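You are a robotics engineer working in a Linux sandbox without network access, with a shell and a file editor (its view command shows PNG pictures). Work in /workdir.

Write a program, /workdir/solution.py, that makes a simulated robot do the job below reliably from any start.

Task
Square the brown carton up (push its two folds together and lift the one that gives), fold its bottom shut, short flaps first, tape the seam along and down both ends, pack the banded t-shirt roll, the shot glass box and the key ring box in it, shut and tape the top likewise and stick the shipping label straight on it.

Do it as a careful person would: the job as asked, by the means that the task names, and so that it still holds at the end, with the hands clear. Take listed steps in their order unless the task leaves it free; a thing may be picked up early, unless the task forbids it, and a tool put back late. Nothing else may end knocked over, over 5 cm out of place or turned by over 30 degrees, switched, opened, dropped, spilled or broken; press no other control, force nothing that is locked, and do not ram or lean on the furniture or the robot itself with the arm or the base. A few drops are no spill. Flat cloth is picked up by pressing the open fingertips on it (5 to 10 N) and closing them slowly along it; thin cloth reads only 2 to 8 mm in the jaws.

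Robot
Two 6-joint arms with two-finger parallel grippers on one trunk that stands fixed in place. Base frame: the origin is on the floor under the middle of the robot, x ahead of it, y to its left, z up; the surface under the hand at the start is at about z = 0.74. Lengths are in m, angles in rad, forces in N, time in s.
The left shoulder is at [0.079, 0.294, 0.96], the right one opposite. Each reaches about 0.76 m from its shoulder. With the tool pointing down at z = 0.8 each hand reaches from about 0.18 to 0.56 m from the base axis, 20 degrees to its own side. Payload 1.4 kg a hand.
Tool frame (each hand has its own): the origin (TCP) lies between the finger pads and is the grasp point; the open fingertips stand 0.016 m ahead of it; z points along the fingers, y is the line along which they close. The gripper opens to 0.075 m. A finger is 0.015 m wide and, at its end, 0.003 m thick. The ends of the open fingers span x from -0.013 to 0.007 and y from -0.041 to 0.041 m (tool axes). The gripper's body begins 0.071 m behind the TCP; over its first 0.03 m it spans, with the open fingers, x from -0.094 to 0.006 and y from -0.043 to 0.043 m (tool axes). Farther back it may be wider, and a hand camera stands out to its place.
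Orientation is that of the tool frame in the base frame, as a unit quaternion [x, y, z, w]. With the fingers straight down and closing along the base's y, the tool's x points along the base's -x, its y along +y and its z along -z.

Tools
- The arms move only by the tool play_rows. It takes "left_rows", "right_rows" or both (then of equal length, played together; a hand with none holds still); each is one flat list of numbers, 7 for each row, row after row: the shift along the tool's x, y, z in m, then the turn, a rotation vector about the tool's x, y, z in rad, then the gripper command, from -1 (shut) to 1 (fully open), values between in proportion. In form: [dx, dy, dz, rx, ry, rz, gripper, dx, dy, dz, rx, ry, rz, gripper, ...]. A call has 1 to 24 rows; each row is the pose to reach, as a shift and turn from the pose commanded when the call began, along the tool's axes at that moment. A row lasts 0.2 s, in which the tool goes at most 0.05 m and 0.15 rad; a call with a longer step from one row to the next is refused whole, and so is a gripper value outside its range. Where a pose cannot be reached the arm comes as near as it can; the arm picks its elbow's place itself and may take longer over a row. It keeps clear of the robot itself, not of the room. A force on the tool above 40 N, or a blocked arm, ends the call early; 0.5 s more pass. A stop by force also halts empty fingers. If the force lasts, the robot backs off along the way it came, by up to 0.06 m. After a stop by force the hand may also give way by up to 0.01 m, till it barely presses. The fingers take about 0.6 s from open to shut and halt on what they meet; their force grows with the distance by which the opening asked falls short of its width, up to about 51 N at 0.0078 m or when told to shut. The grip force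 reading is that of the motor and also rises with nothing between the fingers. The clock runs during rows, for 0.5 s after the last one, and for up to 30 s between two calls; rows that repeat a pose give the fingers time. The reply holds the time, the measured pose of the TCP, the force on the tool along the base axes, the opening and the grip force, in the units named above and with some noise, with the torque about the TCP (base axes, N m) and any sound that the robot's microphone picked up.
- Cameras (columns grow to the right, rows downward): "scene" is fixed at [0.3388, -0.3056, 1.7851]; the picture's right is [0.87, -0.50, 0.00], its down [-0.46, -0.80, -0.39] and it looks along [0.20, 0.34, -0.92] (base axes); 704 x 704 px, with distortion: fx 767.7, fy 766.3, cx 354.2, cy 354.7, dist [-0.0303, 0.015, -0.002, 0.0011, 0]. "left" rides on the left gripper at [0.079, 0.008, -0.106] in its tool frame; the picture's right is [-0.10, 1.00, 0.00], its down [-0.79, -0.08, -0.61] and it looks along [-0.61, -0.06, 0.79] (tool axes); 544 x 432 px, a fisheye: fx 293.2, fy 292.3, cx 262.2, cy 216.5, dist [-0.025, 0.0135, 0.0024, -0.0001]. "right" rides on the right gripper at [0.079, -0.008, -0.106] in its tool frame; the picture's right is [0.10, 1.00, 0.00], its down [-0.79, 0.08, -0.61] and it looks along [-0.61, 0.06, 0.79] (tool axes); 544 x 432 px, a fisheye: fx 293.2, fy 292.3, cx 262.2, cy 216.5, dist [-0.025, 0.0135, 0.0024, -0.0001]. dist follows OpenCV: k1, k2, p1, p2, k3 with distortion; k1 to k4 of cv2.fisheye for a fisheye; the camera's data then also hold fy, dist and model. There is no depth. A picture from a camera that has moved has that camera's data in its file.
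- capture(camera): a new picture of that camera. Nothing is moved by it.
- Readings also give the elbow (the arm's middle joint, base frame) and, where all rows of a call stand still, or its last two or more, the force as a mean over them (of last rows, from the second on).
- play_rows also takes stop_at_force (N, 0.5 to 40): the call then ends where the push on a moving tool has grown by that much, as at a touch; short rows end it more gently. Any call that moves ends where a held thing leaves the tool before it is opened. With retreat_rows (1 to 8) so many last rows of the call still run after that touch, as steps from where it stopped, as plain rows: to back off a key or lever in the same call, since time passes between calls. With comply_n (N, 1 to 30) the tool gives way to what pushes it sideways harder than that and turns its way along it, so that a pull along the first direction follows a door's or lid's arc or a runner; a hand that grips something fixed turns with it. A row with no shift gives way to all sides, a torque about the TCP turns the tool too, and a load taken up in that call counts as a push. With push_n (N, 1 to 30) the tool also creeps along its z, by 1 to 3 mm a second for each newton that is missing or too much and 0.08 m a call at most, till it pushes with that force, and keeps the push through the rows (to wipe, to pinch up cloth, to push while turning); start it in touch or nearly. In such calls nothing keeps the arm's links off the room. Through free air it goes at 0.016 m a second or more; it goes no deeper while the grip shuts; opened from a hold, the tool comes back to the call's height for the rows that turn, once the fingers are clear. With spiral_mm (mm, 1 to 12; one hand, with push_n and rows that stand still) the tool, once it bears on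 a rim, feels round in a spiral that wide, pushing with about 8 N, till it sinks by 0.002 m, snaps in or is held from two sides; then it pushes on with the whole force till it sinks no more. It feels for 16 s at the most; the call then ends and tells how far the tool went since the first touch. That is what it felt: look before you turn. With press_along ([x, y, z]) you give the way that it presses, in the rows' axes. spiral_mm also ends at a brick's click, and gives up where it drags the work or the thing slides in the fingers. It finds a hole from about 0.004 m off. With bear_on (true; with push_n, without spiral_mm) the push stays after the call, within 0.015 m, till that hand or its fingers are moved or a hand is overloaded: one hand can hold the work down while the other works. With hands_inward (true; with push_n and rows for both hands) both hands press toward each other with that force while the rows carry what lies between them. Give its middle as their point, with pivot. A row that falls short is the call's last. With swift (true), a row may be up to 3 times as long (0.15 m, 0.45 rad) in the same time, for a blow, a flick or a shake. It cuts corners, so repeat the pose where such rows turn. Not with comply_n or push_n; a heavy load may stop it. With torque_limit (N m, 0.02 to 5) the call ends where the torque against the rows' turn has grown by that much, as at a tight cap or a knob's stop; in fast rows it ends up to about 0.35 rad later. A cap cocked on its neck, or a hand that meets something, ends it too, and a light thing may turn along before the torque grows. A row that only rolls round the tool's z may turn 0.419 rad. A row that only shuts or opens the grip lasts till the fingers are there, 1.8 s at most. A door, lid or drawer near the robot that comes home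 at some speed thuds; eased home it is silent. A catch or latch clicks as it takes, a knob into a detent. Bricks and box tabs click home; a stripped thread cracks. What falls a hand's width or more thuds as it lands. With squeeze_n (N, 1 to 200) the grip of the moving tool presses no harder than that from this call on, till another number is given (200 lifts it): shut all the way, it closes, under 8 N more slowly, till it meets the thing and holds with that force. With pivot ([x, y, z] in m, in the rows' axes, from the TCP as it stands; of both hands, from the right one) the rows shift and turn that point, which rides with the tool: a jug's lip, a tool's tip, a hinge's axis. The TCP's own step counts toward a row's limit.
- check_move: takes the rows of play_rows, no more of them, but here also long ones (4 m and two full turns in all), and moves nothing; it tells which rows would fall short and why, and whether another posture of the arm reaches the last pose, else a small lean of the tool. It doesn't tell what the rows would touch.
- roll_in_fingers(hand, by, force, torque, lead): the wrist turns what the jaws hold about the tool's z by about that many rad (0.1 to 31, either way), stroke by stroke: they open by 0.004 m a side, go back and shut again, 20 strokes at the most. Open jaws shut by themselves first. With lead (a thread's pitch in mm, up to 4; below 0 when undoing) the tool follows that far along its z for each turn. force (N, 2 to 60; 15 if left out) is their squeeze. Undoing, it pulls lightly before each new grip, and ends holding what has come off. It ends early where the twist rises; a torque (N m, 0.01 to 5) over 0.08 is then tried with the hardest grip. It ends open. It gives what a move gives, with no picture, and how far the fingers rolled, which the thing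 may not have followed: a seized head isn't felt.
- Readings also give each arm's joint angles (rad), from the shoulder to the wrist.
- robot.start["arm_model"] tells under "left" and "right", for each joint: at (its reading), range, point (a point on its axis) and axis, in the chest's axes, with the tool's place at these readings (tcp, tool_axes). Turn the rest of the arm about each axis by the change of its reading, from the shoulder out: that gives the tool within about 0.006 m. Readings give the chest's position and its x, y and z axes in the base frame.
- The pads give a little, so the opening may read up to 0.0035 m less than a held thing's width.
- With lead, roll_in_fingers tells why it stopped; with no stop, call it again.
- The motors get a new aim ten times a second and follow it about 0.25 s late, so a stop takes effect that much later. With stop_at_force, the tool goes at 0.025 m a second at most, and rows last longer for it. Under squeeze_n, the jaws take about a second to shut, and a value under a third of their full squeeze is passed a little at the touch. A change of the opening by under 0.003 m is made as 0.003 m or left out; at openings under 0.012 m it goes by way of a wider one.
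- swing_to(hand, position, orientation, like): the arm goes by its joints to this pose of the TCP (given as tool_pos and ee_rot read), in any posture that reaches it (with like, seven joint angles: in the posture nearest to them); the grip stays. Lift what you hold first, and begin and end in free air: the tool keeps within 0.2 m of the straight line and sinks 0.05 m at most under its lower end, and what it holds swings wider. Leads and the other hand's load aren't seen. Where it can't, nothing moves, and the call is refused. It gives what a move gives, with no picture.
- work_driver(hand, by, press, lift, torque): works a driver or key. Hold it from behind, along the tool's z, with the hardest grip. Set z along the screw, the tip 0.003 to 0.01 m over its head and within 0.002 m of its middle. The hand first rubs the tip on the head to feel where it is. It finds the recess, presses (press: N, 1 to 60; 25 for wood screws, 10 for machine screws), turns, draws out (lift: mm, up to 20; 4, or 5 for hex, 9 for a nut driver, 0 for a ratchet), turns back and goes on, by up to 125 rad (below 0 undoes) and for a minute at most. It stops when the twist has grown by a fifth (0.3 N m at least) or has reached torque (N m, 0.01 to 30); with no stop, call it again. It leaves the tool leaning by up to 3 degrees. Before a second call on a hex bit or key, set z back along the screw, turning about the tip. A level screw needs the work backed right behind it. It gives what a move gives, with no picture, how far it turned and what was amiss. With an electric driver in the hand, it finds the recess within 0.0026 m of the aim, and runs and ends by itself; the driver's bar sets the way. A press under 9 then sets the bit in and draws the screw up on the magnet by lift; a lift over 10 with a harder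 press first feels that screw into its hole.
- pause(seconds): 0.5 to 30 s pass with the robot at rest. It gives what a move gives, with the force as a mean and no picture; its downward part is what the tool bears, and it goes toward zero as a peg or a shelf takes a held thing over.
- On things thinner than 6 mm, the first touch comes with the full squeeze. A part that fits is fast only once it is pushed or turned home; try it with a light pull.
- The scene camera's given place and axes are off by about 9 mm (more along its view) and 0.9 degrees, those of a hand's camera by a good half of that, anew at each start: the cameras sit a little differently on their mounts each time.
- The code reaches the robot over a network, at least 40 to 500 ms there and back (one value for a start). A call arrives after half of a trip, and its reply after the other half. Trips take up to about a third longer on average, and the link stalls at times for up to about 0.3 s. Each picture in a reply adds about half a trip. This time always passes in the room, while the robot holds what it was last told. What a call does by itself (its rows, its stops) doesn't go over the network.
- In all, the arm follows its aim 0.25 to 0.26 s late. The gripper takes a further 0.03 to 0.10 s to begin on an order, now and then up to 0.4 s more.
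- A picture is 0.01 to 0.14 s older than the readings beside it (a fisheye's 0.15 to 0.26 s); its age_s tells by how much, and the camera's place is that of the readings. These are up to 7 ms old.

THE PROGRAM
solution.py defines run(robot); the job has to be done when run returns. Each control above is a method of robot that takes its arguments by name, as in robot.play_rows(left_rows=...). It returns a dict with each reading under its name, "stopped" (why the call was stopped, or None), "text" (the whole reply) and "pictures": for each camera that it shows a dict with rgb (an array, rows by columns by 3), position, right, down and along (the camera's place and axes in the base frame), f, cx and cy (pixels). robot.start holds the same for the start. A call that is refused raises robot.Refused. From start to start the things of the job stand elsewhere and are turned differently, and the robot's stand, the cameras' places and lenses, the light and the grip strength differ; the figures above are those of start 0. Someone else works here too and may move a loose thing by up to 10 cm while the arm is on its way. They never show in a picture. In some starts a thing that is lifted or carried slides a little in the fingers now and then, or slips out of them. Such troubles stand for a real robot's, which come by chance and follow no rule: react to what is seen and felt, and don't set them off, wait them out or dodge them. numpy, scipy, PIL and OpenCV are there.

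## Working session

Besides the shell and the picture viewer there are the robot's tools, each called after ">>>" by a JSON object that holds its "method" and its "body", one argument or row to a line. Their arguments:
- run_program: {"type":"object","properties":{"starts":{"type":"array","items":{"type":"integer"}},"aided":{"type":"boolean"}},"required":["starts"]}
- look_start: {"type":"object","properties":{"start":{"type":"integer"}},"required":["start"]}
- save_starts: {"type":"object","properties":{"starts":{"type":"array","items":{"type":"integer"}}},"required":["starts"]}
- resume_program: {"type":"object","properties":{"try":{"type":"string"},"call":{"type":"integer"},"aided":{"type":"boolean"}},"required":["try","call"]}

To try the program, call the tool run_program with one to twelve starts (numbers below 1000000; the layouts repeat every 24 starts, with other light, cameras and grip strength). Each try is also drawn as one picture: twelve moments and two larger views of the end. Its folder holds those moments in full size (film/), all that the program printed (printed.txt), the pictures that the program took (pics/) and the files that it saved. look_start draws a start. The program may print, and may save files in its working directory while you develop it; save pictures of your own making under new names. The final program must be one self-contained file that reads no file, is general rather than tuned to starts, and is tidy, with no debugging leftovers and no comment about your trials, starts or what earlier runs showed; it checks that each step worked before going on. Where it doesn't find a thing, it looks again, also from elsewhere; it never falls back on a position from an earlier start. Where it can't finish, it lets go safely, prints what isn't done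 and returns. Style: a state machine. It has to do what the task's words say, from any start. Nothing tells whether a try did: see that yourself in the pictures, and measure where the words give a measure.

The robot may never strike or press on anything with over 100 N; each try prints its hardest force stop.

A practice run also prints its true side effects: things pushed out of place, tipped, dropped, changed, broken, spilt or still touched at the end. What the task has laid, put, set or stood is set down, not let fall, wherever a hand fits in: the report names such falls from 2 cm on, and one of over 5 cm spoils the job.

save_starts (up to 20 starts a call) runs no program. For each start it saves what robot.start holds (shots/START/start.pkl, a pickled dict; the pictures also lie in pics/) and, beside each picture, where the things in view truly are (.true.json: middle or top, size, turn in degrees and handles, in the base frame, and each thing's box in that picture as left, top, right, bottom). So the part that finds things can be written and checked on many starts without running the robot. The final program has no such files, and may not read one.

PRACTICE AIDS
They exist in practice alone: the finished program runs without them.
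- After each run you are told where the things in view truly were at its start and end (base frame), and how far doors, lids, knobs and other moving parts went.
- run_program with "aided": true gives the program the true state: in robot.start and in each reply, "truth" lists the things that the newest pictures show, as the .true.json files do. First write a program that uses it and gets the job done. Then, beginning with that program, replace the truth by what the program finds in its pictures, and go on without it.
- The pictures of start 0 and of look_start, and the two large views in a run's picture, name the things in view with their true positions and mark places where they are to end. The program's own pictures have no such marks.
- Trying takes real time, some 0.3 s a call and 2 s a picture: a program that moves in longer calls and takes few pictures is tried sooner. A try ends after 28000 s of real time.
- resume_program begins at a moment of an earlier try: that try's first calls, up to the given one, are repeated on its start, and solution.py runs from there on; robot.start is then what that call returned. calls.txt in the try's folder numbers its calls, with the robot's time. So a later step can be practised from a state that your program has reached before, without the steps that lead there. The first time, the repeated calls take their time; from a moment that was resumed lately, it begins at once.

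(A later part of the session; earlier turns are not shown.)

>>> {"method": "run_program", "body": {
  "starts": [247,102,100,104,105,106,107,108,109,110,111,112],
  "aided": true
}}

```text
start 247: the program ran to its end; ended at 2457 s after 594 calls; force stops 0; side effects: tee pile tipped; tee pile tipped; tee pile on the floor; tee pile on the floor; tee pile on the floor; tee pile was pushed out of place; picture: runs/113_start247/film.png
truly, at the start (base frame, m): brown carton middle [0.511, 0.06, 0.742], turned -90.0 degrees; banded t-shirt roll middle [0.28, 0.068, 0.76], turned 82.0 degrees; brown carton inside top [0.467, 0.06, 0.818], turned -90.0 degrees; shot glass box middle [0.346, -0.31, 0.762], turned -91.0 degrees; key ring box middle [0.303, -0.128, 0.753], turned -100.0 degrees; shipping label middle [0.492, -0.28, 0.815], turned -103.0 degrees; brown carton back bottom flap middle [0.422, -0.09, 0.751], turned to 0.0 degrees (shut 90.0, open 0.0); brown carton left bottom flap middle [0.426, 0.09, 0.748], turned to 0.0 degrees (shut 90.0, open 0.0); brown carton front bottom flap middle [0.422, 0.06, 0.742], turned to 0.0 degrees (shut 90.0, open 0.0); label feeder middle [0.517, -0.286, 0.777], turned -103.0 degrees; brown carton back wall middle [0.511, -0.09, 0.751], turned to 178.0 degrees (shut 90.0, open 0.0); brown carton left wall middle [0.511, 0.09, 0.748], turned to 2.0 degrees (shut 90.0, open 0.0); silicone wrap middle [0.422, -0.415, 0.772], turned -90.0 degrees; brown carton back top flap middle [0.6, -0.091, 0.751], turned to 0.0 degrees (shut 90.0, open 0.0); silicone wrap middle [0.505, -0.415, 0.772], turned -90.0 degrees; brown carton left top flap middle [0.596, 0.089, 0.748], turned to 0.0 degrees (shut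 90.0, open 0.0)
truly, at the end (base frame, m): brown carton middle [0.18, 0.419, 0.866], turned -39.0 degrees; banded t-shirt roll middle [0.237, 0.279, 0.76], turned -82.0 degrees; brown carton inside top [0.229, 0.478, 0.911], turned -39.0 degrees; shot glass box middle [0.284, -0.339, 0.762], turned 0.0 degrees; key ring box middle [0.282, -0.438, 0.753], turned 150.0 degrees; shipping label middle [0.492, -0.28, 0.815], turned -103.0 degrees; brown carton right bottom flap middle [0.312, 0.411, 0.949], turned to 22.2 degrees (shut 90.0, open 0.0); brown carton front bottom flap middle [0.179, 0.418, 0.955], turned to -1.4 degrees (shut 90.0, open 0.0); brown carton right wall middle [0.321, 0.4, 0.866], turned to 79.2 degrees (shut 90.0, open 0.0); brown carton back bottom flap middle [0.298, 0.519, 0.955], turned to -1.8 degrees (shut 90.0, open 0.0); brown carton back wall middle [0.298, 0.518, 0.866], turned to 100.8 degrees (shut 90.0, open 0.0); brown carton left bottom flap middle [0.165, 0.526, 0.949], turned to 20.1 degrees (shut 90.0, open 0.0); brown carton right top flap middle [0.321, 0.4, 0.782], turned to -0.7 degrees (shut 90.0, open 0.0); brown carton left wall middle [0.157, 0.537, 0.866], turned to 79.2 degrees (shut 90.0, open 0.0); brown carton front top flap middle [0.18, 0.419, 0.778], turned to 0.9 degrees (shut 90.0, open 0.0); brown carton back top flap middle [0.297, 0.517, 0.778], turned to 0.7 degrees (shut 90.0, open 0.0)
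truly, parts that move: brown carton back bottom flap turns from 90 (shut) to 0 (open) degrees: 0 at the start, -10.2 to 1 on the way, -1.8 at the end; brown carton left bottom flap turns from 90 (shut) to 0 (open) degrees: 0 at the start, 0 to 48.4 on the way, 20.1 at the end; brown carton front bottom flap turns from 90 (shut) to 0 (open) degrees: 0 at the start, -6.3 to 0.1 on the way, -1.4 at the end; brown carton back wall turns from 90 (shut) to 0 (open) degrees: 178 at the start, 45 to 178 on the way, 100.8 at the end; brown carton left wall turns from 90 (shut) to 0 (open) degrees: 2 at the start, 2 to 135 on the way, 79.2 at the end; brown carton back top flap turns from 90 (shut) to 0 (open) degrees: 0 at the start, 0 to 1.8 on the way, 0.7 at the end; brown carton left top flap turns from 90 (shut) to 0 (open) degrees: 0 at the start, 0 to 1.4 on the way, 1.3 at the end; brown carton front top flap turns from 90 (shut) to 0 (open) degrees: 0 at the start, 0 to 1.4 on the way, 0.9 at the end
park: a pose was out of reach
fold_short: the carton is not to be seen
open_long: the carton is not to be seen
close: the carton is not to be seen
close: the carton is not to be seen
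close: the carton is not to be seen

start 102: the program ran to its end; ended at 1214 s after 550 calls; force stops 0; side effects: none; picture: runs/113_start102/film.png
truly, at the start (base frame, m): brown carton middle [0.447, 0.187, 0.742], turned -12.0 degrees; banded t-shirt roll middle [0.422, 0.402, 0.76], turned -89.0 degrees; brown carton inside top [0.438, 0.143, 0.818], turned -12.0 degrees; shot glass box middle [0.529, -0.164, 0.762], turned 93.0 degrees; key ring box middle [0.233, -0.015, 0.753], turned -16.0 degrees; shipping label middle [0.644, -0.137, 0.815], turned -82.0 degrees; brown carton left wall middle [0.418, 0.193, 0.748], turned to 2.0 degrees (shut 90.0, open 0.0); brown carton left bottom flap middle [0.4, 0.111, 0.748], turned to 0.0 degrees (shut 90.0, open 0.0); silicone wrap middle [0.422, -0.348, 0.772], turned -90.0 degrees; brown carton left top flap middle [0.436, 0.276, 0.748], turned to 0.0 degrees (shut 90.0, open 0.0); brown carton front bottom flap middle [0.428, 0.1, 0.742], turned to 0.0 degrees (shut 90.0, open 0.0); brown carton front top flap middle [0.466, 0.274, 0.742], turned to 0.0 degrees (shut 90.0, open 0.0); silicone wrap middle [0.422, -0.265, 0.772], turned -90.0 degrees; oven rack middle [0.482, -0.49, 0.799], turned -90.0 degrees; white shot glass middle [0.417, -0.626, 0.78], turned -90.0 degrees; silicone wrap middle [0.505, -0.348, 0.772], turned -90.0 degrees
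truly, at the end (base frame, m): brown carton middle [0.396, 0.082, 0.792], turned 25.0 degrees; shipping label middle [0.422, 0.034, 0.845], turned -65.0 degrees; silicone wrap middle [0.422, -0.348, 0.772], turned -90.0 degrees; silicone wrap middle [0.422, -0.265, 0.772], turned -90.0 degrees; folded printed t-shirt middle [0.338, 0.616, 0.792], turned -90.0 degrees; folded printed t-shirt middle [0.344, 0.61, 0.771], turned -89.0 degrees; silicone wrap middle [0.505, -0.348, 0.772], turned -90.0 degrees; oven rack middle [0.482, -0.49, 0.799], turned -90.0 degrees; folded printed t-shirt middle [0.347, 0.614, 0.75], turned -91.0 degrees; silicone wrap middle [0.505, -0.265, 0.772], turned -90.0 degrees; white shot glass middle [0.417, -0.626, 0.78], turned -90.0 degrees; brown carton front top flap middle [0.412, 0.048, 0.843], turned to 90.2 degrees (shut 90.0, open 0.0); brown carton left top flap middle [0.366, -0.016, 0.839], turned to 89.9 degrees (shut 90.0, open 0.0); brown carton left wall middle [0.332, -0.032, 0.792], turned to 89.4 degrees (shut 90.0, open 0.0); brown carton right top flap middle [0.491, 0.041, 0.839], turned to 89.9 degrees (shut 90.0, open 0.0); brown carton back top flap middle [0.446, -0.022, 0.843], turned to 90.1 degrees (shut 90.0, open 0.0)
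truly, parts that move: brown carton left wall turns from 90 (shut) to 0 (open) degrees: 2 at the start, 2 to 135 on the way, 89.4 at the end; brown carton left bottom flap turns from 90 (shut) to 0 (open) degrees: 0 at the start, -3 to 99.7 on the way, 89.7 at the end; brown carton left top flap turns from 90 (shut) to 0 (open) degrees: 0 at the start, 0 to 91.8 on the way, 89.9 at the end; brown carton front bottom flap turns from 90 (shut) to 0 (open) degrees: 0 at the start, -6.8 to 90.3 on the way, 90 at the end; brown carton front top flap turns from 90 (shut) to 0 (open) degrees: 0 at the start, -1.1 to 90.3 on the way, 90.2 at the end; brown carton back bottom flap turns from 90 (shut) to 0 (open) degrees: 0 at the start, -9.8 to 90.3 on the way, 90 at the end; brown carton right bottom flap turns from 90 (shut) to 0 (open) degrees: -0 at the start, -0.1 to 93 on the way, 89.7 at the end; brown carton back wall turns from 90 (shut) to 0 (open) degrees: 178 at the start, 45 to 178 on the way, 90.6 at the end

start 100: the program ran to its end; ended at 1842 s after 626 calls; force stops 0; side effects: none; picture: runs/113_start100/film.png
truly, at the start (base frame, m): brown carton middle [0.483, 0.122, 0.742], turned -61.0 degrees; banded t-shirt roll middle [0.435, 0.366, 0.76], turned 175.0 degrees; brown carton inside top [0.444, 0.1, 0.818], turned -61.0 degrees; shot glass box middle [0.583, -0.215, 0.762], turned -84.0 degrees; key ring box middle [0.385, -0.162, 0.753], turned 72.0 degrees; shipping label middle [0.712, -0.179, 0.815], turned -84.0 degrees; brown carton left bottom flap middle [0.394, 0.106, 0.748], turned to 0.0 degrees (shut 90.0, open 0.0); brown carton left wall middle [0.468, 0.148, 0.748], turned to 2.0 degrees (shut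 90.0, open 0.0); brown carton front bottom flap middle [0.406, 0.078, 0.742], turned to 0.0 degrees (shut 90.0, open 0.0); silicone wrap middle [0.472, -0.398, 0.772], turned -90.0 degrees; brown carton left top flap middle [0.542, 0.19, 0.748], turned to 0.0 degrees (shut 90.0, open 0.0); silicone wrap middle [0.472, -0.315, 0.772], turned -90.0 degrees; brown carton front top flap middle [0.561, 0.165, 0.742], turned to 0.0 degrees (shut 90.0, open 0.0); silicone wrap middle [0.555, -0.398, 0.772], turned -90.0 degrees; white shot glass middle [0.467, -0.676, 0.78], turned -90.0 degrees; oven rack middle [0.532, -0.54, 0.799], turned -90.0 degrees
truly, at the end (base frame, m): brown carton middle [0.394, 0.083, 0.792], turned 25.0 degrees; shipping label middle [0.418, 0.033, 0.845], turned -65.0 degrees; silicone wrap middle [0.472, -0.398, 0.772], turned -90.0 degrees; folded printed t-shirt middle [0.388, 0.566, 0.792], turned -90.0 degrees; silicone wrap middle [0.472, -0.315, 0.772], turned -90.0 degrees; folded printed t-shirt middle [0.394, 0.56, 0.771], turned -89.0 degrees; folded printed t-shirt middle [0.397, 0.565, 0.75], turned -91.0 degrees; silicone wrap middle [0.555, -0.398, 0.772], turned -90.0 degrees; silicone wrap middle [0.555, -0.315, 0.772], turned -90.0 degrees; oven rack middle [0.532, -0.54, 0.799], turned -90.0 degrees; brown carton front top flap middle [0.41, 0.048, 0.843], turned to 90.2 degrees (shut 90.0, open 0.0); white shot glass middle [0.467, -0.676, 0.78], turned -90.0 degrees; brown carton left top flap middle [0.364, -0.015, 0.839], turned to 89.9 degrees (shut 90.0, open 0.0); brown carton left wall middle [0.33, -0.032, 0.792], turned to 89.5 degrees (shut 90.0, open 0.0); brown carton back wall middle [0.459, -0.057, 0.792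], turned to 90.5 degrees (shut 90.0, open 0.0); brown carton back top flap middle [0.443, -0.022, 0.843], turned to 90.0 degrees (shut 90.0, open 0.0)
truly, parts that move: brown carton left bottom flap turns from 90 (shut) to 0 (open) degrees: 0 at the start, -0.5 to 98.6 on the way, 89.7 at the end; brown carton left wall turns from 90 (shut) to 0 (open) degrees: 2 at the start, 2 to 135 on the way, 89.5 at the end; brown carton front bottom flap turns from 90 (shut) to 0 (open) degrees: 0 at the start, -7.2 to 90.3 on the way, 90 at the end; brown carton left top flap turns from 90 (shut) to 0 (open) degrees: 0 at the start, -2.4 to 93.2 on the way, 89.9 at the end; brown carton front top flap turns from 90 (shut) to 0 (open) degrees: 0 at the start, -0.9 to 90.3 on the way, 90.2 at the end; brown carton back bottom flap turns from 90 (shut) to 0 (open) degrees: 0 at the start, -6.8 to 90.3 on the way, 90 at the end; brown carton right bottom flap turns from 90 (shut) to 0 (open) degrees: -0 at the start, -1.8 to 93.5 on the way, 89.7 at the end; brown carton back wall turns from 90 (shut) to 0 (open) degrees: 178 at the start, 45 to 178 on the way, 90.5 at the end

start 104: the program ran to its end; ended at 1117 s after 549 calls; force stops 0; side effects: none; picture: runs/113_start104/film.png
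truly, at the start (base frame, m): banded t-shirt roll middle [0.334, 0.333, 0.76], turned 118.0 degrees; brown carton inside top [0.398, 0.109, 0.818], turned -97.0 degrees; shot glass box middle [0.49, -0.223, 0.762], turned 16.0 degrees; key ring box middle [0.326, -0.229, 0.753], turned -64.0 degrees; shipping label middle [0.597, -0.227, 0.815], turned -83.0 degrees; silicone wrap middle [0.422, -0.398, 0.772], turned -90.0 degrees; silicone wrap middle [0.422, -0.315, 0.772], turned -90.0 degrees; brown carton left bottom flap middle [0.362, 0.144, 0.748], turned to 0.0 degrees (shut 90.0, open 0.0); brown carton front bottom flap middle [0.354, 0.114, 0.742], turned to 0.0 degrees (shut 90.0, open 0.0); brown carton back bottom flap middle [0.336, -0.034, 0.751], turned to 0.0 degrees (shut 90.0, open 0.0); silicone wrap middle [0.505, -0.398, 0.772], turned -90.0 degrees; oven rack middle [0.482, -0.54, 0.799], turned -90.0 degrees; white shot glass middle [0.417, -0.676, 0.78], turned -90.0 degrees; brown carton right bottom flap middle [0.336, -0.065, 0.744], turned to -0.0 degrees (shut 90.0, open 0.0); brown carton left wall middle [0.446, 0.134, 0.748], turned to 2.0 degrees (shut 90.0, open 0.0); silicone wrap middle [0.505, -0.315, 0.772], turned -90.0 degrees
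truly, at the end (base frame, m): brown carton middle [0.387, 0.077, 0.792], turned 25.0 degrees; shipping label middle [0.413, 0.026, 0.845], turned -65.0 degrees; silicone wrap middle [0.422, -0.398, 0.772], turned -90.0 degrees; silicone wrap middle [0.422, -0.315, 0.772], turned -90.0 degrees; folded printed t-shirt middle [0.338, 0.566, 0.792], turned -90.0 degrees; folded printed t-shirt middle [0.344, 0.56, 0.771], turned -89.0 degrees; silicone wrap middle [0.505, -0.398, 0.772], turned -90.0 degrees; silicone wrap middle [0.505, -0.315, 0.772], turned -90.0 degrees; folded printed t-shirt middle [0.347, 0.564, 0.75], turned -91.0 degrees; oven rack middle [0.482, -0.54, 0.799], turned -90.0 degrees; white shot glass middle [0.417, -0.676, 0.78], turned -90.0 degrees; brown carton front top flap middle [0.403, 0.043, 0.843], turned to 90.2 degrees (shut 90.0, open 0.0); brown carton left top flap middle [0.358, -0.021, 0.839], turned to 89.9 degrees (shut 90.0, open 0.0); brown carton left wall middle [0.323, -0.038, 0.792], turned to 89.5 degrees (shut 90.0, open 0.0); brown carton back wall middle [0.453, -0.061, 0.792], turned to 90.5 degrees (shut 90.0, open 0.0); brown carton back top flap middle [0.437, -0.027, 0.843], turned to 90.1 degrees (shut 90.0, open 0.0)
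truly, parts that move: brown carton left bottom flap turns from 90 (shut) to 0 (open) degrees: 0 at the start, -1.8 to 100.2 on the way, 89.7 at the end; brown carton front bottom flap turns from 90 (shut) to 0 (open) degrees: 0 at the start, -3.5 to 90.3 on the way, 89.9 at the end; brown carton back bottom flap turns from 90 (shut) to 0 (open) degrees: 0 at the start, -8.2 to 90.3 on the way, 90 at the end; brown carton right bottom flap turns from 90 (shut) to 0 (open) degrees: -0 at the start, -0 to 94.2 on the way, 89.7 at the end; brown carton left wall turns from 90 (shut) to 0 (open) degrees: 2 at the start, 2 to 135 on the way, 89.5 at the end; brown carton back wall turns from 90 (shut) to 0 (open) degrees: 178 at the start, 45 to 178 on the way, 90.5 at the end; brown carton right wall turns from 90 (shut) to 0 (open) degrees: 2 at the start, 2 to 135 on the way, 89.5 at the end; brown carton back top flap turns from 90 (shut) to 0 (open) degrees: 0 at the start, -0.6 to 90.3 on the way, 90.1 at the end
park: stopped in row 3 (right hand): the held thing left the tool; the commanded pose is now the measured one
square_up: the carton has not stayed square

start 105: the program ran to its end; ended at 1152 s after 520 calls; force stops 0; side effects: none; picture: runs/113_start105/film.png
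truly, at the start (base frame, m): brown carton middle [0.42, 0.081, 0.742], turned -54.0 degrees; banded t-shirt roll middle [0.289, 0.291, 0.76], turned -150.0 degrees; brown carton inside top [0.384, 0.055, 0.818], turned -54.0 degrees; shot glass box middle [0.253, -0.227, 0.762], turned 134.0 degrees; key ring box middle [0.277, -0.098, 0.753], turned 159.0 degrees; shipping label middle [0.65, -0.209, 0.815], turned -116.0 degrees; brown carton left bottom flap middle [0.333, 0.056, 0.748], turned to 0.0 degrees (shut 90.0, open 0.0); brown carton left wall middle [0.402, 0.106, 0.748], turned to 2.0 degrees (shut 90.0, open 0.0); brown carton front bottom flap middle [0.348, 0.029, 0.742], turned to 0.0 degrees (shut 90.0, open 0.0); brown carton left top flap middle [0.471, 0.156, 0.748], turned to 0.0 degrees (shut 90.0, open 0.0); brown carton front top flap middle [0.492, 0.134, 0.742], turned to 0.0 degrees (shut 90.0, open 0.0); brown carton back bottom flap middle [0.436, -0.092, 0.751], turned to 0.0 degrees (shut 90.0, open 0.0); brown carton back wall middle [0.508, -0.04, 0.751], turned to 178.0 degrees (shut 90.0, open 0.0); silicone wrap middle [0.422, -0.365, 0.772], turned -90.0 degrees; brown carton back top flap middle [0.58, 0.012, 0.751], turned to 0.0 degrees (shut 90.0, open 0.0); silicone wrap middle [0.505, -0.365, 0.772], turned -90.0 degrees
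truly, at the end (base frame, m): brown carton middle [0.395, 0.082, 0.792], turned 24.0 degrees; shipping label middle [0.419, 0.031, 0.845], turned -65.0 degrees; folded printed t-shirt middle [0.338, 0.516, 0.792], turned -90.0 degrees; silicone wrap middle [0.422, -0.365, 0.772], turned -90.0 degrees; folded printed t-shirt middle [0.344, 0.51, 0.771], turned -89.0 degrees; silicone wrap middle [0.422, -0.448, 0.772], turned -90.0 degrees; folded printed t-shirt middle [0.347, 0.514, 0.75], turned -91.0 degrees; silicone wrap middle [0.505, -0.365, 0.772], turned -90.0 degrees; silicone wrap middle [0.505, -0.448, 0.772], turned -90.0 degrees; oven rack middle [0.482, -0.59, 0.799], turned -90.0 degrees; brown carton front top flap middle [0.411, 0.047, 0.843], turned to 90.2 degrees (shut 90.0, open 0.0); brown carton left top flap middle [0.365, -0.016, 0.839], turned to 89.9 degrees (shut 90.0, open 0.0); brown carton left wall middle [0.331, -0.032, 0.792], turned to 89.4 degrees (shut 90.0, open 0.0); white shot glass middle [0.417, -0.726, 0.78], turned -90.0 degrees; brown carton back wall middle [0.46, -0.057, 0.792], turned to 90.6 degrees (shut 90.0, open 0.0); brown carton back top flap middle [0.445, -0.023, 0.843], turned to 90.1 degrees (shut 90.0, open 0.0)
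truly, parts that move: brown carton left bottom flap turns from 90 (shut) to 0 (open) degrees: 0 at the start, -2.4 to 101 on the way, 89.7 at the end; brown carton left wall turns from 90 (shut) to 0 (open) degrees: 2 at the start, 2 to 135 on the way, 89.4 at the end; brown carton front bottom flap turns from 90 (shut) to 0 (open) degrees: 0 at the start, -6.1 to 90.3 on the way, 90 at the end; brown carton left top flap turns from 90 (shut) to 0 (open) degrees: 0 at the start, 0 to 90 on the way, 89.9 at the end; brown carton front top flap turns from 90 (shut) to 0 (open) degrees: 0 at the start, -0.4 to 90.3 on the way, 90.2 at the end; brown carton back bottom flap turns from 90 (shut) to 0 (open) degrees: 0 at the start, -11.6 to 90.3 on the way, 90 at the end; brown carton back wall turns from 90 (shut) to 0 (open) degrees: 178 at the start, 45 to 178 on the way, 90.6 at the end; brown carton back top flap turns from 90 (shut) to 0 (open) degrees: 0 at the start, -1.7 to 90.3 on the way, 90.1 at the end

start 106: the program ran to its end; ended at 1228 s after 521 calls; force stops 0; side effects: none; picture: runs/113_start106/film.png
truly, at the start (base frame, m): banded t-shirt roll middle [0.409, 0.26, 0.76], turned 131.0 degrees; brown carton inside top [0.39, 0.058, 0.818], turned -99.0 degrees; shot glass box middle [0.322, -0.252, 0.762], turned 1.0 degrees; key ring box middle [0.458, -0.309, 0.753], turned 31.0 degrees; shipping label middle [0.699, -0.296, 0.815], turned -103.0 degrees; brown carton right bottom flap middle [0.32, -0.113, 0.744], turned to -0.0 degrees (shut 90.0, open 0.0); brown carton back bottom flap middle [0.321, -0.083, 0.751], turned to 0.0 degrees (shut 90.0, open 0.0); brown carton back wall middle [0.409, -0.097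, 0.751], turned to 178.0 degrees (shut 90.0, open 0.0); brown carton left bottom flap middle [0.355, 0.094, 0.748], turned to 0.0 degrees (shut 90.0, open 0.0); brown carton front bottom flap middle [0.346, 0.065, 0.742], turned to 0.0 degrees (shut 90.0, open 0.0); brown carton back top flap middle [0.497, -0.112, 0.751], turned to 0.0 degrees (shut 90.0, open 0.0); brown carton left wall middle [0.439, 0.08, 0.748], turned to 2.0 degrees (shut 90.0, open 0.0); silicone wrap middle [0.472, -0.415, 0.772], turned -90.0 degrees; brown carton left top flap middle [0.522, 0.066, 0.748], turned to 0.0 degrees (shut 90.0, open 0.0); silicone wrap middle [0.555, -0.415, 0.772], turned -90.0 degrees; brown carton front top flap middle [0.521, 0.036, 0.742], turned to 0.0 degrees (shut 90.0, open 0.0)
truly, at the end (base frame, m): brown carton middle [0.393, 0.082, 0.792], turned 25.0 degrees; shipping label middle [0.417, 0.032, 0.845], turned -65.0 degrees; folded printed t-shirt middle [0.388, 0.466, 0.792], turned -90.0 degrees; folded printed t-shirt middle [0.394, 0.46, 0.771], turned -89.0 degrees; folded printed t-shirt middle [0.397, 0.464, 0.75], turned -91.0 degrees; silicone wrap middle [0.472, -0.415, 0.772], turned -90.0 degrees; silicone wrap middle [0.472, -0.498, 0.772], turned -90.0 degrees; silicone wrap middle [0.555, -0.415, 0.772], turned -90.0 degrees; silicone wrap middle [0.555, -0.498, 0.772], turned -90.0 degrees; brown carton front top flap middle [0.409, 0.047, 0.843], turned to 90.2 degrees (shut 90.0, open 0.0); brown carton left top flap middle [0.363, -0.016, 0.839], turned to 89.9 degrees (shut 90.0, open 0.0); brown carton left wall middle [0.328, -0.033, 0.792], turned to 89.6 degrees (shut 90.0, open 0.0); brown carton back wall middle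 [0.458, -0.057, 0.792], turned to 90.4 degrees (shut 90.0, open 0.0); brown carton back top flap middle [0.442, -0.023, 0.843], turned to 90.1 degrees (shut 90.0, open 0.0); brown carton right top flap middle [0.488, 0.041, 0.839], turned to 89.9 degrees (shut 90.0, open 0.0); oven rack middle [0.532, -0.64, 0.799], turned -90.0 degrees
truly, parts that move: brown carton right bottom flap turns from 90 (shut) to 0 (open) degrees: -0 at the start, -1 to 91.6 on the way, 89.7 at the end; brown carton back bottom flap turns from 90 (shut) to 0 (open) degrees: 0 at the start, -6.7 to 90.3 on the way, 90 at the end; brown carton back wall turns from 90 (shut) to 0 (open) degrees: 178 at the start, 45 to 178 on the way, 90.4 at the end; brown carton left bottom flap turns from 90 (shut) to 0 (open) degrees: 0 at the start, -1.4 to 98.7 on the way, 89.7 at the end; brown carton front bottom flap turns from 90 (shut) to 0 (open) degrees: 0 at the start, -7.3 to 90.3 on the way, 90 at the end; brown carton back top flap turns from 90 (shut) to 0 (open) degrees: 0 at the start, -1.5 to 90.3 on the way, 90.1 at the end; brown carton left wall turns from 90 (shut) to 0 (open) degrees: 2 at the start, 2 to 135 on the way, 89.6 at the end; brown carton left top flap turns from 90 (shut) to 0 (open) degrees: 0 at the start, -0.7 to 90.5 on the way, 89.9 at the end

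start 107: the program ran to its end; ended at 1256 s after 527 calls; force stops 0; side effects: none; picture: runs/113_start107/film.png
truly, at the start (base frame, m): banded t-shirt roll middle [0.329, 0.255, 0.76], turned 63.0 degrees; brown carton inside top [0.454, 0.099, 0.818], turned -98.0 degrees; shot glass box middle [0.493, -0.213, 0.762], turned -81.0 degrees; key ring box middle [0.303, -0.214, 0.753], turned -166.0 degrees; shipping label middle [0.624, -0.251, 0.815], turned -53.0 degrees; brown carton left bottom flap middle [0.418, 0.134, 0.748], turned to 0.0 degrees (shut 90.0, open 0.0); brown carton front bottom flap middle [0.41, 0.105, 0.742], turned to 0.0 degrees (shut 90.0, open 0.0); brown carton left wall middle [0.502, 0.122, 0.748], turned to 2.0 degrees (shut 90.0, open 0.0); silicone wrap middle [0.422, -0.448, 0.772], turned -90.0 degrees; silicone wrap middle [0.422, -0.365, 0.772], turned -90.0 degrees; brown carton left top flap middle [0.586, 0.111, 0.748], turned to 0.0 degrees (shut 90.0, open 0.0); silicone wrap middle [0.505, -0.448, 0.772], turned -90.0 degrees; brown carton front top flap middle [0.586, 0.081, 0.742], turned to 0.0 degrees (shut 90.0, open 0.0); brown carton back bottom flap middle [0.39, -0.044, 0.751], turned to 0.0 degrees (shut 90.0, open 0.0); silicone wrap middle [0.505, -0.365, 0.772], turned -90.0 degrees; oven rack middle [0.482, -0.59, 0.799], turned -90.0 degrees
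truly, at the end (base frame, m): brown carton middle [0.387, 0.083, 0.792], turned 25.0 degrees; shipping label middle [0.415, 0.035, 0.845], turned -65.0 degrees; folded printed t-shirt middle [0.338, 0.516, 0.792], turned -90.0 degrees; silicone wrap middle [0.422, -0.365, 0.772], turned -90.0 degrees; folded printed t-shirt middle [0.344, 0.51, 0.771], turned -89.0 degrees; silicone wrap middle [0.422, -0.448, 0.772], turned -90.0 degrees; folded printed t-shirt middle [0.347, 0.514, 0.75], turned -91.0 degrees; silicone wrap middle [0.505, -0.365, 0.772], turned -90.0 degrees; silicone wrap middle [0.505, -0.448, 0.772], turned -90.0 degrees; oven rack middle [0.482, -0.59, 0.799], turned -90.0 degrees; brown carton front top flap middle [0.404, 0.048, 0.843], turned to 90.2 degrees (shut 90.0, open 0.0); brown carton left top flap middle [0.359, -0.016, 0.839], turned to 89.9 degrees (shut 90.0, open 0.0); brown carton left wall middle [0.325, -0.032, 0.792], turned to 89.3 degrees (shut 90.0, open 0.0); brown carton back top flap middle [0.438, -0.021, 0.843], turned to 90.1 degrees (shut 90.0, open 0.0); brown carton back wall middle [0.455, -0.056, 0.792], turned to 90.7 degrees (shut 90.0, open 0.0); white shot glass middle [0.417, -0.726, 0.78], turned -90.0 degrees
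truly, parts that move: brown carton left bottom flap turns from 90 (shut) to 0 (open) degrees: 0 at the start, -1 to 101.1 on the way, 89.7 at the end; brown carton front bottom flap turns from 90 (shut) to 0 (open) degrees: 0 at the start, -4 to 90.3 on the way, 90 at the end; brown carton left wall turns from 90 (shut) to 0 (open) degrees: 2 at the start, 2 to 135 on the way, 89.3 at the end; brown carton left top flap turns from 90 (shut) to 0 (open) degrees: 0 at the start, 0 to 95.2 on the way, 89.9 at the end; brown carton front top flap turns from 90 (shut) to 0 (open) degrees: 0 at the start, -1.5 to 90.3 on the way, 90.2 at the end; brown carton back bottom flap turns from 90 (shut) to 0 (open) degrees: 0 at the start, -6.8 to 90.3 on the way, 90 at the end; brown carton right bottom flap turns from 90 (shut) to 0 (open) degrees: -0 at the start, -0.1 to 94.7 on the way, 89.7 at the end; brown carton back wall turns from 90 (shut) to 0 (open) degrees: 178 at the start, 45 to 178 on the way, 90.7 at the end

start 108: the program ran to its end; ended at 1088 s after 551 calls; force stops 0; side effects: none; picture: runs/113_start108/film.png
truly, at the start (base frame, m): banded t-shirt roll middle [0.302, 0.196, 0.76], turned -132.0 degrees; brown carton inside top [0.461, -0.014, 0.818], turned -98.0 degrees; shot glass box middle [0.69, -0.098, 0.762], turned 157.0 degrees; key ring box middle [0.31, -0.321, 0.753], turned -178.0 degrees; shipping label middle [0.664, -0.368, 0.815], turned -101.0 degrees; brown carton back bottom flap middle [0.397, -0.156, 0.751], turned to 0.0 degrees (shut 90.0, open 0.0); brown carton back wall middle [0.485, -0.168, 0.751], turned to 178.0 degrees (shut 90.0, open 0.0); brown carton left bottom flap middle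 [0.425, 0.022, 0.748], turned to 0.0 degrees (shut 90.0, open 0.0); brown carton front bottom flap middle [0.417, -0.008, 0.742], turned to 0.0 degrees (shut 90.0, open 0.0); brown carton left wall middle [0.509, 0.01, 0.748], turned to 2.0 degrees (shut 90.0, open 0.0); brown carton back top flap middle [0.573, -0.18, 0.751], turned to 0.0 degrees (shut 90.0, open 0.0); silicone wrap middle [0.472, -0.465, 0.772], turned -90.0 degrees; brown carton left top flap middle [0.593, -0.001, 0.748], turned to 0.0 degrees (shut 90.0, open 0.0); brown carton front top flap middle [0.593, -0.032, 0.742], turned to 0.0 degrees (shut 90.0, open 0.0); silicone wrap middle [0.555, -0.465, 0.772], turned -90.0 degrees; folded printed t-shirt middle [0.388, 0.416, 0.792], turned -90.0 degrees
truly, at the end (base frame, m): brown carton middle [0.393, 0.083, 0.792], turned 24.0 degrees; shipping label middle [0.419, 0.035, 0.845], turned -66.0 degrees; folded printed t-shirt middle [0.388, 0.416, 0.792], turned -90.0 degrees; folded printed t-shirt middle [0.394, 0.41, 0.771], turned -89.0 degrees; folded printed t-shirt middle [0.397, 0.414, 0.75], turned -91.0 degrees; silicone wrap middle [0.472, -0.465, 0.772], turned -90.0 degrees; silicone wrap middle [0.472, -0.548, 0.772], turned -90.0 degrees; silicone wrap middle [0.555, -0.465, 0.772], turned -90.0 degrees; brown carton front top flap middle [0.408, 0.049, 0.843], turned to 90.2 degrees (shut 90.0, open 0.0); silicone wrap middle [0.555, -0.548, 0.772], turned -90.0 degrees; brown carton left top flap middle [0.361, -0.014, 0.839], turned to 89.9 degrees (shut 90.0, open 0.0); brown carton left wall middle [0.327, -0.03, 0.792], turned to 89.6 degrees (shut 90.0, open 0.0); brown carton back wall middle [0.456, -0.057, 0.792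], turned to 90.4 degrees (shut 90.0, open 0.0); brown carton back top flap middle [0.44, -0.022, 0.843], turned to 90.1 degrees (shut 90.0, open 0.0); brown carton right top flap middle [0.487, 0.041, 0.839], turned to 89.9 degrees (shut 90.0, open 0.0)
truly, parts that move: brown carton back bottom flap turns from 90 (shut) to 0 (open) degrees: 0 at the start, -8.7 to 90.3 on the way, 90 at the end; brown carton back wall turns from 90 (shut) to 0 (open) degrees: 178 at the start, 45 to 178 on the way, 90.4 at the end; brown carton left bottom flap turns from 90 (shut) to 0 (open) degrees: 0 at the start, -1.3 to 97.4 on the way, 89.7 at the end; brown carton front bottom flap turns from 90 (shut) to 0 (open) degrees: 0 at the start, -8.4 to 90.3 on the way, 90 at the end; brown carton left wall turns from 90 (shut) to 0 (open) degrees: 2 at the start, 2 to 135 on the way, 89.6 at the end; brown carton back top flap turns from 90 (shut) to 0 (open) degrees: 0 at the start, -2 to 90.3 on the way, 90.1 at the end; brown carton left top flap turns from 90 (shut) to 0 (open) degrees: 0 at the start, 0 to 95 on the way, 89.9 at the end; brown carton front top flap turns from 90 (shut) to 0 (open) degrees: 0 at the start, -0.9 to 90.3 on the way, 90.2 at the end
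park: the shot glass box is not in the jaws
prise: the fingers have missed the ledge

start 109: the program ran to its end; ended at 1122 s after 537 calls; force stops 0; side effects: none; picture: runs/113_start109/film.png
truly, at the start (base frame, m): banded t-shirt roll middle [0.315, 0.216, 0.76], turned -97.0 degrees; brown carton inside top [0.496, 0.183, 0.818], turned -98.0 degrees; shot glass box middle [0.525, -0.204, 0.762], turned -136.0 degrees; key ring box middle [0.378, -0.249, 0.753], turned 61.0 degrees; shipping label middle [0.637, -0.191, 0.815], turned -101.0 degrees; brown carton back bottom flap middle [0.431, 0.04, 0.751], turned to 0.0 degrees (shut 90.0, open 0.0); silicone wrap middle [0.472, -0.398, 0.772], turned -90.0 degrees; brown carton front bottom flap middle [0.452, 0.189, 0.742], turned to 0.0 degrees (shut 90.0, open 0.0); brown carton left bottom flap middle [0.46, 0.218, 0.748], turned to 0.0 degrees (shut 90.0, open 0.0); brown carton right bottom flap middle [0.43, 0.01, 0.744], turned to -0.0 degrees (shut 90.0, open 0.0); silicone wrap middle [0.472, -0.315, 0.772], turned -90.0 degrees; brown carton back wall middle [0.519, 0.028, 0.751], turned to 178.0 degrees (shut 90.0, open 0.0); brown carton left wall middle [0.544, 0.206, 0.748], turned to 2.0 degrees (shut 90.0, open 0.0); silicone wrap middle [0.555, -0.398, 0.772], turned -90.0 degrees; brown carton right wall middle [0.515, -0.002, 0.744], turned to 2.0 degrees (shut 90.0, open 0.0); oven rack middle [0.532, -0.54, 0.799], turned -90.0 degrees
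truly, at the end (base frame, m): brown carton middle [0.395, 0.08, 0.792], turned 25.0 degrees; shipping label middle [0.42, 0.03, 0.845], turned -64.0 degrees; folded printed t-shirt middle [0.388, 0.566, 0.792], turned -90.0 degrees; silicone wrap middle [0.472, -0.398, 0.772], turned -90.0 degrees; silicone wrap middle [0.472, -0.315, 0.772], turned -90.0 degrees; folded printed t-shirt middle [0.394, 0.56, 0.771], turned -89.0 degrees; folded printed t-shirt middle [0.397, 0.564, 0.75], turned -91.0 degrees; silicone wrap middle [0.555, -0.398, 0.772], turned -90.0 degrees; silicone wrap middle [0.555, -0.315, 0.772], turned -90.0 degrees; oven rack middle [0.532, -0.54, 0.799], turned -90.0 degrees; brown carton front top flap middle [0.411, 0.046, 0.843], turned to 90.2 degrees (shut 90.0, open 0.0); white shot glass middle [0.467, -0.676, 0.78], turned -90.0 degrees; brown carton left top flap middle [0.366, -0.018, 0.839], turned to 89.9 degrees (shut 90.0, open 0.0); brown carton left wall middle [0.331, -0.034, 0.792], turned to 89.5 degrees (shut 90.0, open 0.0); brown carton back top flap middle [0.445, -0.024, 0.843], turned to 90.1 degrees (shut 90.0, open 0.0); brown carton back wall middle [0.461, -0.058, 0.792], turned to 90.5 degrees (shut 90.0, open 0.0)
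truly, parts that move: brown carton back bottom flap turns from 90 (shut) to 0 (open) degrees: 0 at the start, -7.4 to 90.3 on the way, 89.9 at the end; brown carton front bottom flap turns from 90 (shut) to 0 (open) degrees: 0 at the start, -7 to 90.3 on the way, 90 at the end; brown carton left bottom flap turns from 90 (shut) to 0 (open) degrees: 0 at the start, -1.9 to 94.3 on the way, 89.7 at the end; brown carton right bottom flap turns from 90 (shut) to 0 (open) degrees: -0 at the start, -0 to 92 on the way, 89.7 at the end; brown carton back wall turns from 90 (shut) to 0 (open) degrees: 178 at the start, 45 to 178 on the way, 90.5 at the end; brown carton left wall turns from 90 (shut) to 0 (open) degrees: 2 at the start, 2 to 135 on the way, 89.5 at the end; brown carton right wall turns from 90 (shut) to 0 (open) degrees: 2 at the start, 2 to 135 on the way, 89.5 at the end; brown carton right top flap turns from 90 (shut) to 0 (open) degrees: -0 at the start, -1 to 93.6 on the way, 89.9 at the end

start 110: the program ran to its end; ended at 1404 s after 544 calls; force stops 0; side effects: none; picture: runs/113_start110/film.png
truly, at the start (base frame, m): banded t-shirt roll middle [0.453, 0.375, 0.76], turned 15.0 degrees; brown carton inside top [0.418, 0.173, 0.818], turned -88.0 degrees; shot glass box middle [0.525, -0.192, 0.762], turned -73.0 degrees; key ring box middle [0.381, -0.274, 0.753], turned 40.0 degrees; shipping label middle [0.641, -0.197, 0.815], turned -86.0 degrees; silicone wrap middle [0.472, -0.398, 0.772], turned -90.0 degrees; oven rack middle [0.532, -0.54, 0.799], turned -90.0 degrees; silicone wrap middle [0.472, -0.315, 0.772], turned -90.0 degrees; white shot glass middle [0.467, -0.676, 0.78], turned -90.0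 degrees; silicone wrap middle [0.555, -0.398, 0.772], turned -90.0 degrees; brown carton left bottom flap middle [0.377, 0.202, 0.748], turned to 0.0 degrees (shut 90.0, open 0.0); brown carton front bottom flap middle [0.374, 0.172, 0.742], turned to 0.0 degrees (shut 90.0, open 0.0); silicone wrap middle [0.555, -0.315, 0.772], turned -90.0 degrees; brown carton back bottom flap middle [0.38, 0.022, 0.751], turned to 0.0 degrees (shut 90.0, open 0.0); brown carton left wall middle [0.462, 0.205, 0.748], turned to 2.0 degrees (shut 90.0, open 0.0); brown carton right bottom flap middle [0.385, -0.008, 0.744], turned to -0.0 degrees (shut 90.0, open 0.0)
truly, at the end (base frame, m): brown carton middle [0.394, 0.084, 0.792], turned 25.0 degrees; shipping label middle [0.42, 0.034, 0.845], turned -64.0 degrees; silicone wrap middle [0.472, -0.398, 0.772], turned -90.0 degrees; silicone wrap middle [0.472, -0.315, 0.772], turned -90.0 degrees; folded printed t-shirt middle [0.388, 0.566, 0.792], turned -90.0 degrees; folded printed t-shirt middle [0.394, 0.56, 0.771], turned -89.0 degrees; folded printed t-shirt middle [0.397, 0.564, 0.75], turned -91.0 degrees; silicone wrap middle [0.555, -0.398, 0.772], turned -90.0 degrees; silicone wrap middle [0.555, -0.315, 0.772], turned -90.0 degrees; oven rack middle [0.532, -0.54, 0.799], turned -90.0 degrees; brown carton front top flap middle [0.41, 0.05, 0.843], turned to 90.3 degrees (shut 90.0, open 0.0); white shot glass middle [0.467, -0.676, 0.78], turned -90.0 degrees; brown carton left top flap middle [0.365, -0.014, 0.839], turned to 89.9 degrees (shut 90.0, open 0.0); brown carton left wall middle [0.33, -0.03, 0.792], turned to 89.5 degrees (shut 90.0, open 0.0); brown carton back top flap middle [0.444, -0.02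, 0.843], turned to 90.1 degrees (shut 90.0, open 0.0); brown carton back wall middle [0.46, -0.055, 0.792], turned to 90.5 degrees (shut 90.0, open 0.0)
truly, parts that move: brown carton left bottom flap turns from 90 (shut) to 0 (open) degrees: 0 at the start, -1.2 to 97 on the way, 89.7 at the end; brown carton front bottom flap turns from 90 (shut) to 0 (open) degrees: 0 at the start, -7.6 to 90.3 on the way, 90 at the end; brown carton back bottom flap turns from 90 (shut) to 0 (open) degrees: 0 at the start, -10.4 to 90.3 on the way, 90 at the end; brown carton left wall turns from 90 (shut) to 0 (open) degrees: 2 at the start, 2 to 135 on the way, 89.5 at the end; brown carton right bottom flap turns from 90 (shut) to 0 (open) degrees: -0 at the start, -1.3 to 90.7 on the way, 89.7 at the end; brown carton left top flap turns from 90 (shut) to 0 (open) degrees: 0 at the start, -0.1 to 91.4 on the way, 89.9 at the end; brown carton back wall turns from 90 (shut) to 0 (open) degrees: 178 at the start, 45 to 178 on the way, 90.5 at the end; brown carton right wall turns from 90 (shut) to 0 (open) degrees: 2 at the start, 2 to 135 on the way, 89.5 at the end

start 111: the program ran to its end; ended at 1641 s after 477 calls; force stops 0; side effects: gift glass on the floor; gift keyring on the floor; oven wrap1 was pushed out of place; picture: runs/113_start111/film.png
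truly, at the start (base frame, m): banded t-shirt roll middle [0.332, 0.227, 0.76], turned -179.0 degrees; brown carton inside top [0.459, 0.026, 0.818], turned -90.0 degrees; shot glass box middle [0.433, -0.299, 0.762], turned -111.0 degrees; key ring box middle [0.256, -0.221, 0.753], turned -169.0 degrees; shipping label middle [0.619, -0.3, 0.815], turned -80.0 degrees; silicone wrap middle [0.422, -0.498, 0.772], turned -90.0 degrees; silicone wrap middle [0.422, -0.415, 0.772], turned -90.0 degrees; brown carton left bottom flap middle [0.419, 0.056, 0.748], turned to 0.0 degrees (shut 90.0, open 0.0); brown carton front bottom flap middle [0.415, 0.026, 0.742], turned to 0.0 degrees (shut 90.0, open 0.0); silicone wrap middle [0.505, -0.498, 0.772], turned -90.0 degrees; brown carton back bottom flap middle [0.414, -0.124, 0.751], turned to 0.0 degrees (shut 90.0, open 0.0); silicone wrap middle [0.505, -0.415, 0.772], turned -90.0 degrees; brown carton left wall middle [0.504, 0.056, 0.748], turned to 2.0 degrees (shut 90.0, open 0.0); brown carton right bottom flap middle [0.417, -0.154, 0.744], turned to -0.0 degrees (shut 90.0, open 0.0); oven rack middle [0.482, -0.64, 0.799], turned -90.0 degrees; brown carton back wall middle [0.502, -0.124, 0.751], turned to 178.0 degrees (shut 90.0, open 0.0)
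truly, at the end (base frame, m): brown carton middle [0.268, -0.369, 0.866], turned -177.0 degrees; banded t-shirt roll middle [0.303, 0.298, 0.76], turned 180.0 degrees; brown carton inside top [0.273, -0.445, 0.911], turned -177.0 degrees; shipping label middle [0.619, -0.3, 0.815], turned -80.0 degrees; brown carton front bottom flap middle [0.268, -0.369, 0.955], turned to 0.4 degrees (shut 90.0, open 0.0); brown carton left bottom flap middle [0.342, -0.44, 0.931], turned to 61.8 degrees (shut 90.0, open 0.0); brown carton right bottom flap middle [0.19, -0.451, 0.94], turned to 45.0 degrees (shut 90.0, open 0.0); brown carton back bottom flap middle [0.27, -0.524, 0.955], turned to -2.2 degrees (shut 90.0, open 0.0); brown carton left wall middle [0.376, -0.44, 0.866], turned to 87.3 degrees (shut 90.0, open 0.0); brown carton right wall middle [0.163, -0.451, 0.866], turned to 87.3 degrees (shut 90.0, open 0.0); brown carton back wall middle [0.27, -0.522, 0.866], turned to 92.7 degrees (shut 90.0, open 0.0); brown carton front top flap middle [0.268, -0.368, 0.778], turned to -0.1 degrees (shut 90.0, open 0.0); folded printed t-shirt middle [0.338, 0.466, 0.792], turned -90.0 degrees; brown carton left top flap middle [0.375, -0.439, 0.781], turned to 1.1 degrees (shut 90.0, open 0.0); brown carton back top flap middle [0.27, -0.518, 0.778], turned to 6.1 degrees (shut 90.0, open 0.0); folded printed t-shirt middle [0.344, 0.46, 0.771], turned -89.0 degrees
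truly, parts that move: brown carton left bottom flap turns from 90 (shut) to 0 (open) degrees: 0 at the start, -2.8 to 108.4 on the way, 61.8 at the end; brown carton front bottom flap turns from 90 (shut) to 0 (open) degrees: 0 at the start, -9.4 to 4.8 on the way, 0.4 at the end; brown carton back bottom flap turns from 90 (shut) to 0 (open) degrees: 0 at the start, -12.8 to 1.5 on the way, -2.2 at the end; brown carton left wall turns from 90 (shut) to 0 (open) degrees: 2 at the start, 2 to 135 on the way, 87.3 at the end; brown carton right bottom flap turns from 90 (shut) to 0 (open) degrees: -0 at the start, -0 to 88.6 on the way, 45 at the end; brown carton back wall turns from 90 (shut) to 0 (open) degrees: 178 at the start, 45 to 178 on the way, 92.7 at the end; brown carton left top flap turns from 90 (shut) to 0 (open) degrees: 0 at the start, -0.2 to 2.6 on the way, 1.1 at the end; brown carton front top flap turns from 90 (shut) to 0 (open) degrees: 0 at the start, -3.8 to 9 on the way, -0.1 at the end
latch: stopped in row 13 (right hand): the held thing left the tool; the commanded pose is now the measured one
open_long: the carton is not to be seen
close: the carton is not to be seen
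close: the carton is not to be seen
close: the carton is not to be seen
close: the carton is not to be seen
Not done: fold and tape the bottom; pack the goods; fold and tape the top; put the tape gun back; stick the label on

start 112: the program ran to its end; ended at 1071 s after 533 calls; force stops 0; side effects: none; picture: runs/113_start112/film.png
truly, at the start (base frame, m): banded t-shirt roll middle [0.351, 0.254, 0.76], turned -142.0 degrees; brown carton inside top [0.47, 0.09, 0.818], turned -86.0 degrees; shot glass box middle [0.503, -0.232, 0.762], turned -102.0 degrees; key ring box middle [0.281, -0.107, 0.753], turned -89.0 degrees; shipping label middle [0.648, -0.232, 0.815], turned -63.0 degrees; brown carton left bottom flap middle [0.427, 0.117, 0.748], turned to 0.0 degrees (shut 90.0, open 0.0); silicone wrap middle [0.422, -0.448, 0.772], turned -90.0 degrees; brown carton front bottom flap middle [0.426, 0.087, 0.742], turned to 0.0 degrees (shut 90.0, open 0.0); silicone wrap middle [0.422, -0.365, 0.772], turned -90.0 degrees; brown carton left wall middle [0.512, 0.123, 0.748], turned to 2.0 degrees (shut 90.0, open 0.0); silicone wrap middle [0.505, -0.448, 0.772], turned -90.0 degrees; silicone wrap middle [0.505, -0.365, 0.772], turned -90.0 degrees; oven rack middle [0.482, -0.59, 0.799], turned -90.0 degrees; brown carton left top flap middle [0.597, 0.129, 0.748], turned to 0.0 degrees (shut 90.0, open 0.0); brown carton back bottom flap middle [0.436, -0.063, 0.751], turned to 0.0 degrees (shut 90.0, open 0.0); brown carton front top flap middle [0.603, 0.099, 0.742], turned to 0.0 degrees (shut 90.0, open 0.0)
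truly, at the end (base frame, m): brown carton middle [0.387, 0.08, 0.792], turned 25.0 degrees; shipping label middle [0.412, 0.028, 0.845], turned -64.0 degrees; folded printed t-shirt middle [0.338, 0.516, 0.792], turned -90.0 degrees; silicone wrap middle [0.422, -0.365, 0.772], turned -90.0 degrees; folded printed t-shirt middle [0.344, 0.51, 0.771], turned -89.0 degrees; silicone wrap middle [0.422, -0.448, 0.772], turned -90.0 degrees; folded printed t-shirt middle [0.347, 0.514, 0.75], turned -91.0 degrees; silicone wrap middle [0.505, -0.365, 0.772], turned -90.0 degrees; silicone wrap middle [0.505, -0.448, 0.772], turned -90.0 degrees; oven rack middle [0.482, -0.59, 0.799], turned -90.0 degrees; brown carton front top flap middle [0.403, 0.045, 0.843], turned to 90.2 degrees (shut 90.0, open 0.0); brown carton left top flap middle [0.358, -0.019, 0.839], turned to 89.9 degrees (shut 90.0, open 0.0); brown carton left wall middle [0.324, -0.035, 0.792], turned to 89.5 degrees (shut 90.0, open 0.0); brown carton back top flap middle [0.437, -0.024, 0.843], turned to 90.0 degrees (shut 90.0, open 0.0); brown carton back wall middle [0.453, -0.059, 0.792], turned to 90.5 degrees (shut 90.0, open 0.0); white shot glass middle [0.417, -0.726, 0.78], turned -90.0 degrees
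truly, parts that move: brown carton left bottom flap turns from 90 (shut) to 0 (open) degrees: 0 at the start, -1.3 to 98.5 on the way, 89.7 at the end; brown carton front bottom flap turns from 90 (shut) to 0 (open) degrees: 0 at the start, -2.9 to 90.3 on the way, 90 at the end; brown carton left wall turns from 90 (shut) to 0 (open) degrees: 2 at the start, 2 to 135 on the way, 89.5 at the end; brown carton left top flap turns from 90 (shut) to 0 (open) degrees: 0 at the start, 0 to 94.7 on the way, 89.9 at the end; brown carton back bottom flap turns from 90 (shut) to 0 (open) degrees: 0 at the start, -5.5 to 90.2 on the way, 90 at the end; brown carton front top flap turns from 90 (shut) to 0 (open) degrees: 0 at the start, -0.7 to 90.3 on the way, 90.2 at the end; brown carton right bottom flap turns from 90 (shut) to 0 (open) degrees: -0 at the start, -0.2 to 95.9 on the way, 89.7 at the end; brown carton back wall turns from 90 (shut) to 0 (open) degrees: 178 at the start, 45 to 178 on the way, 90.5 at the end
square_up: the carton has not stayed square
```

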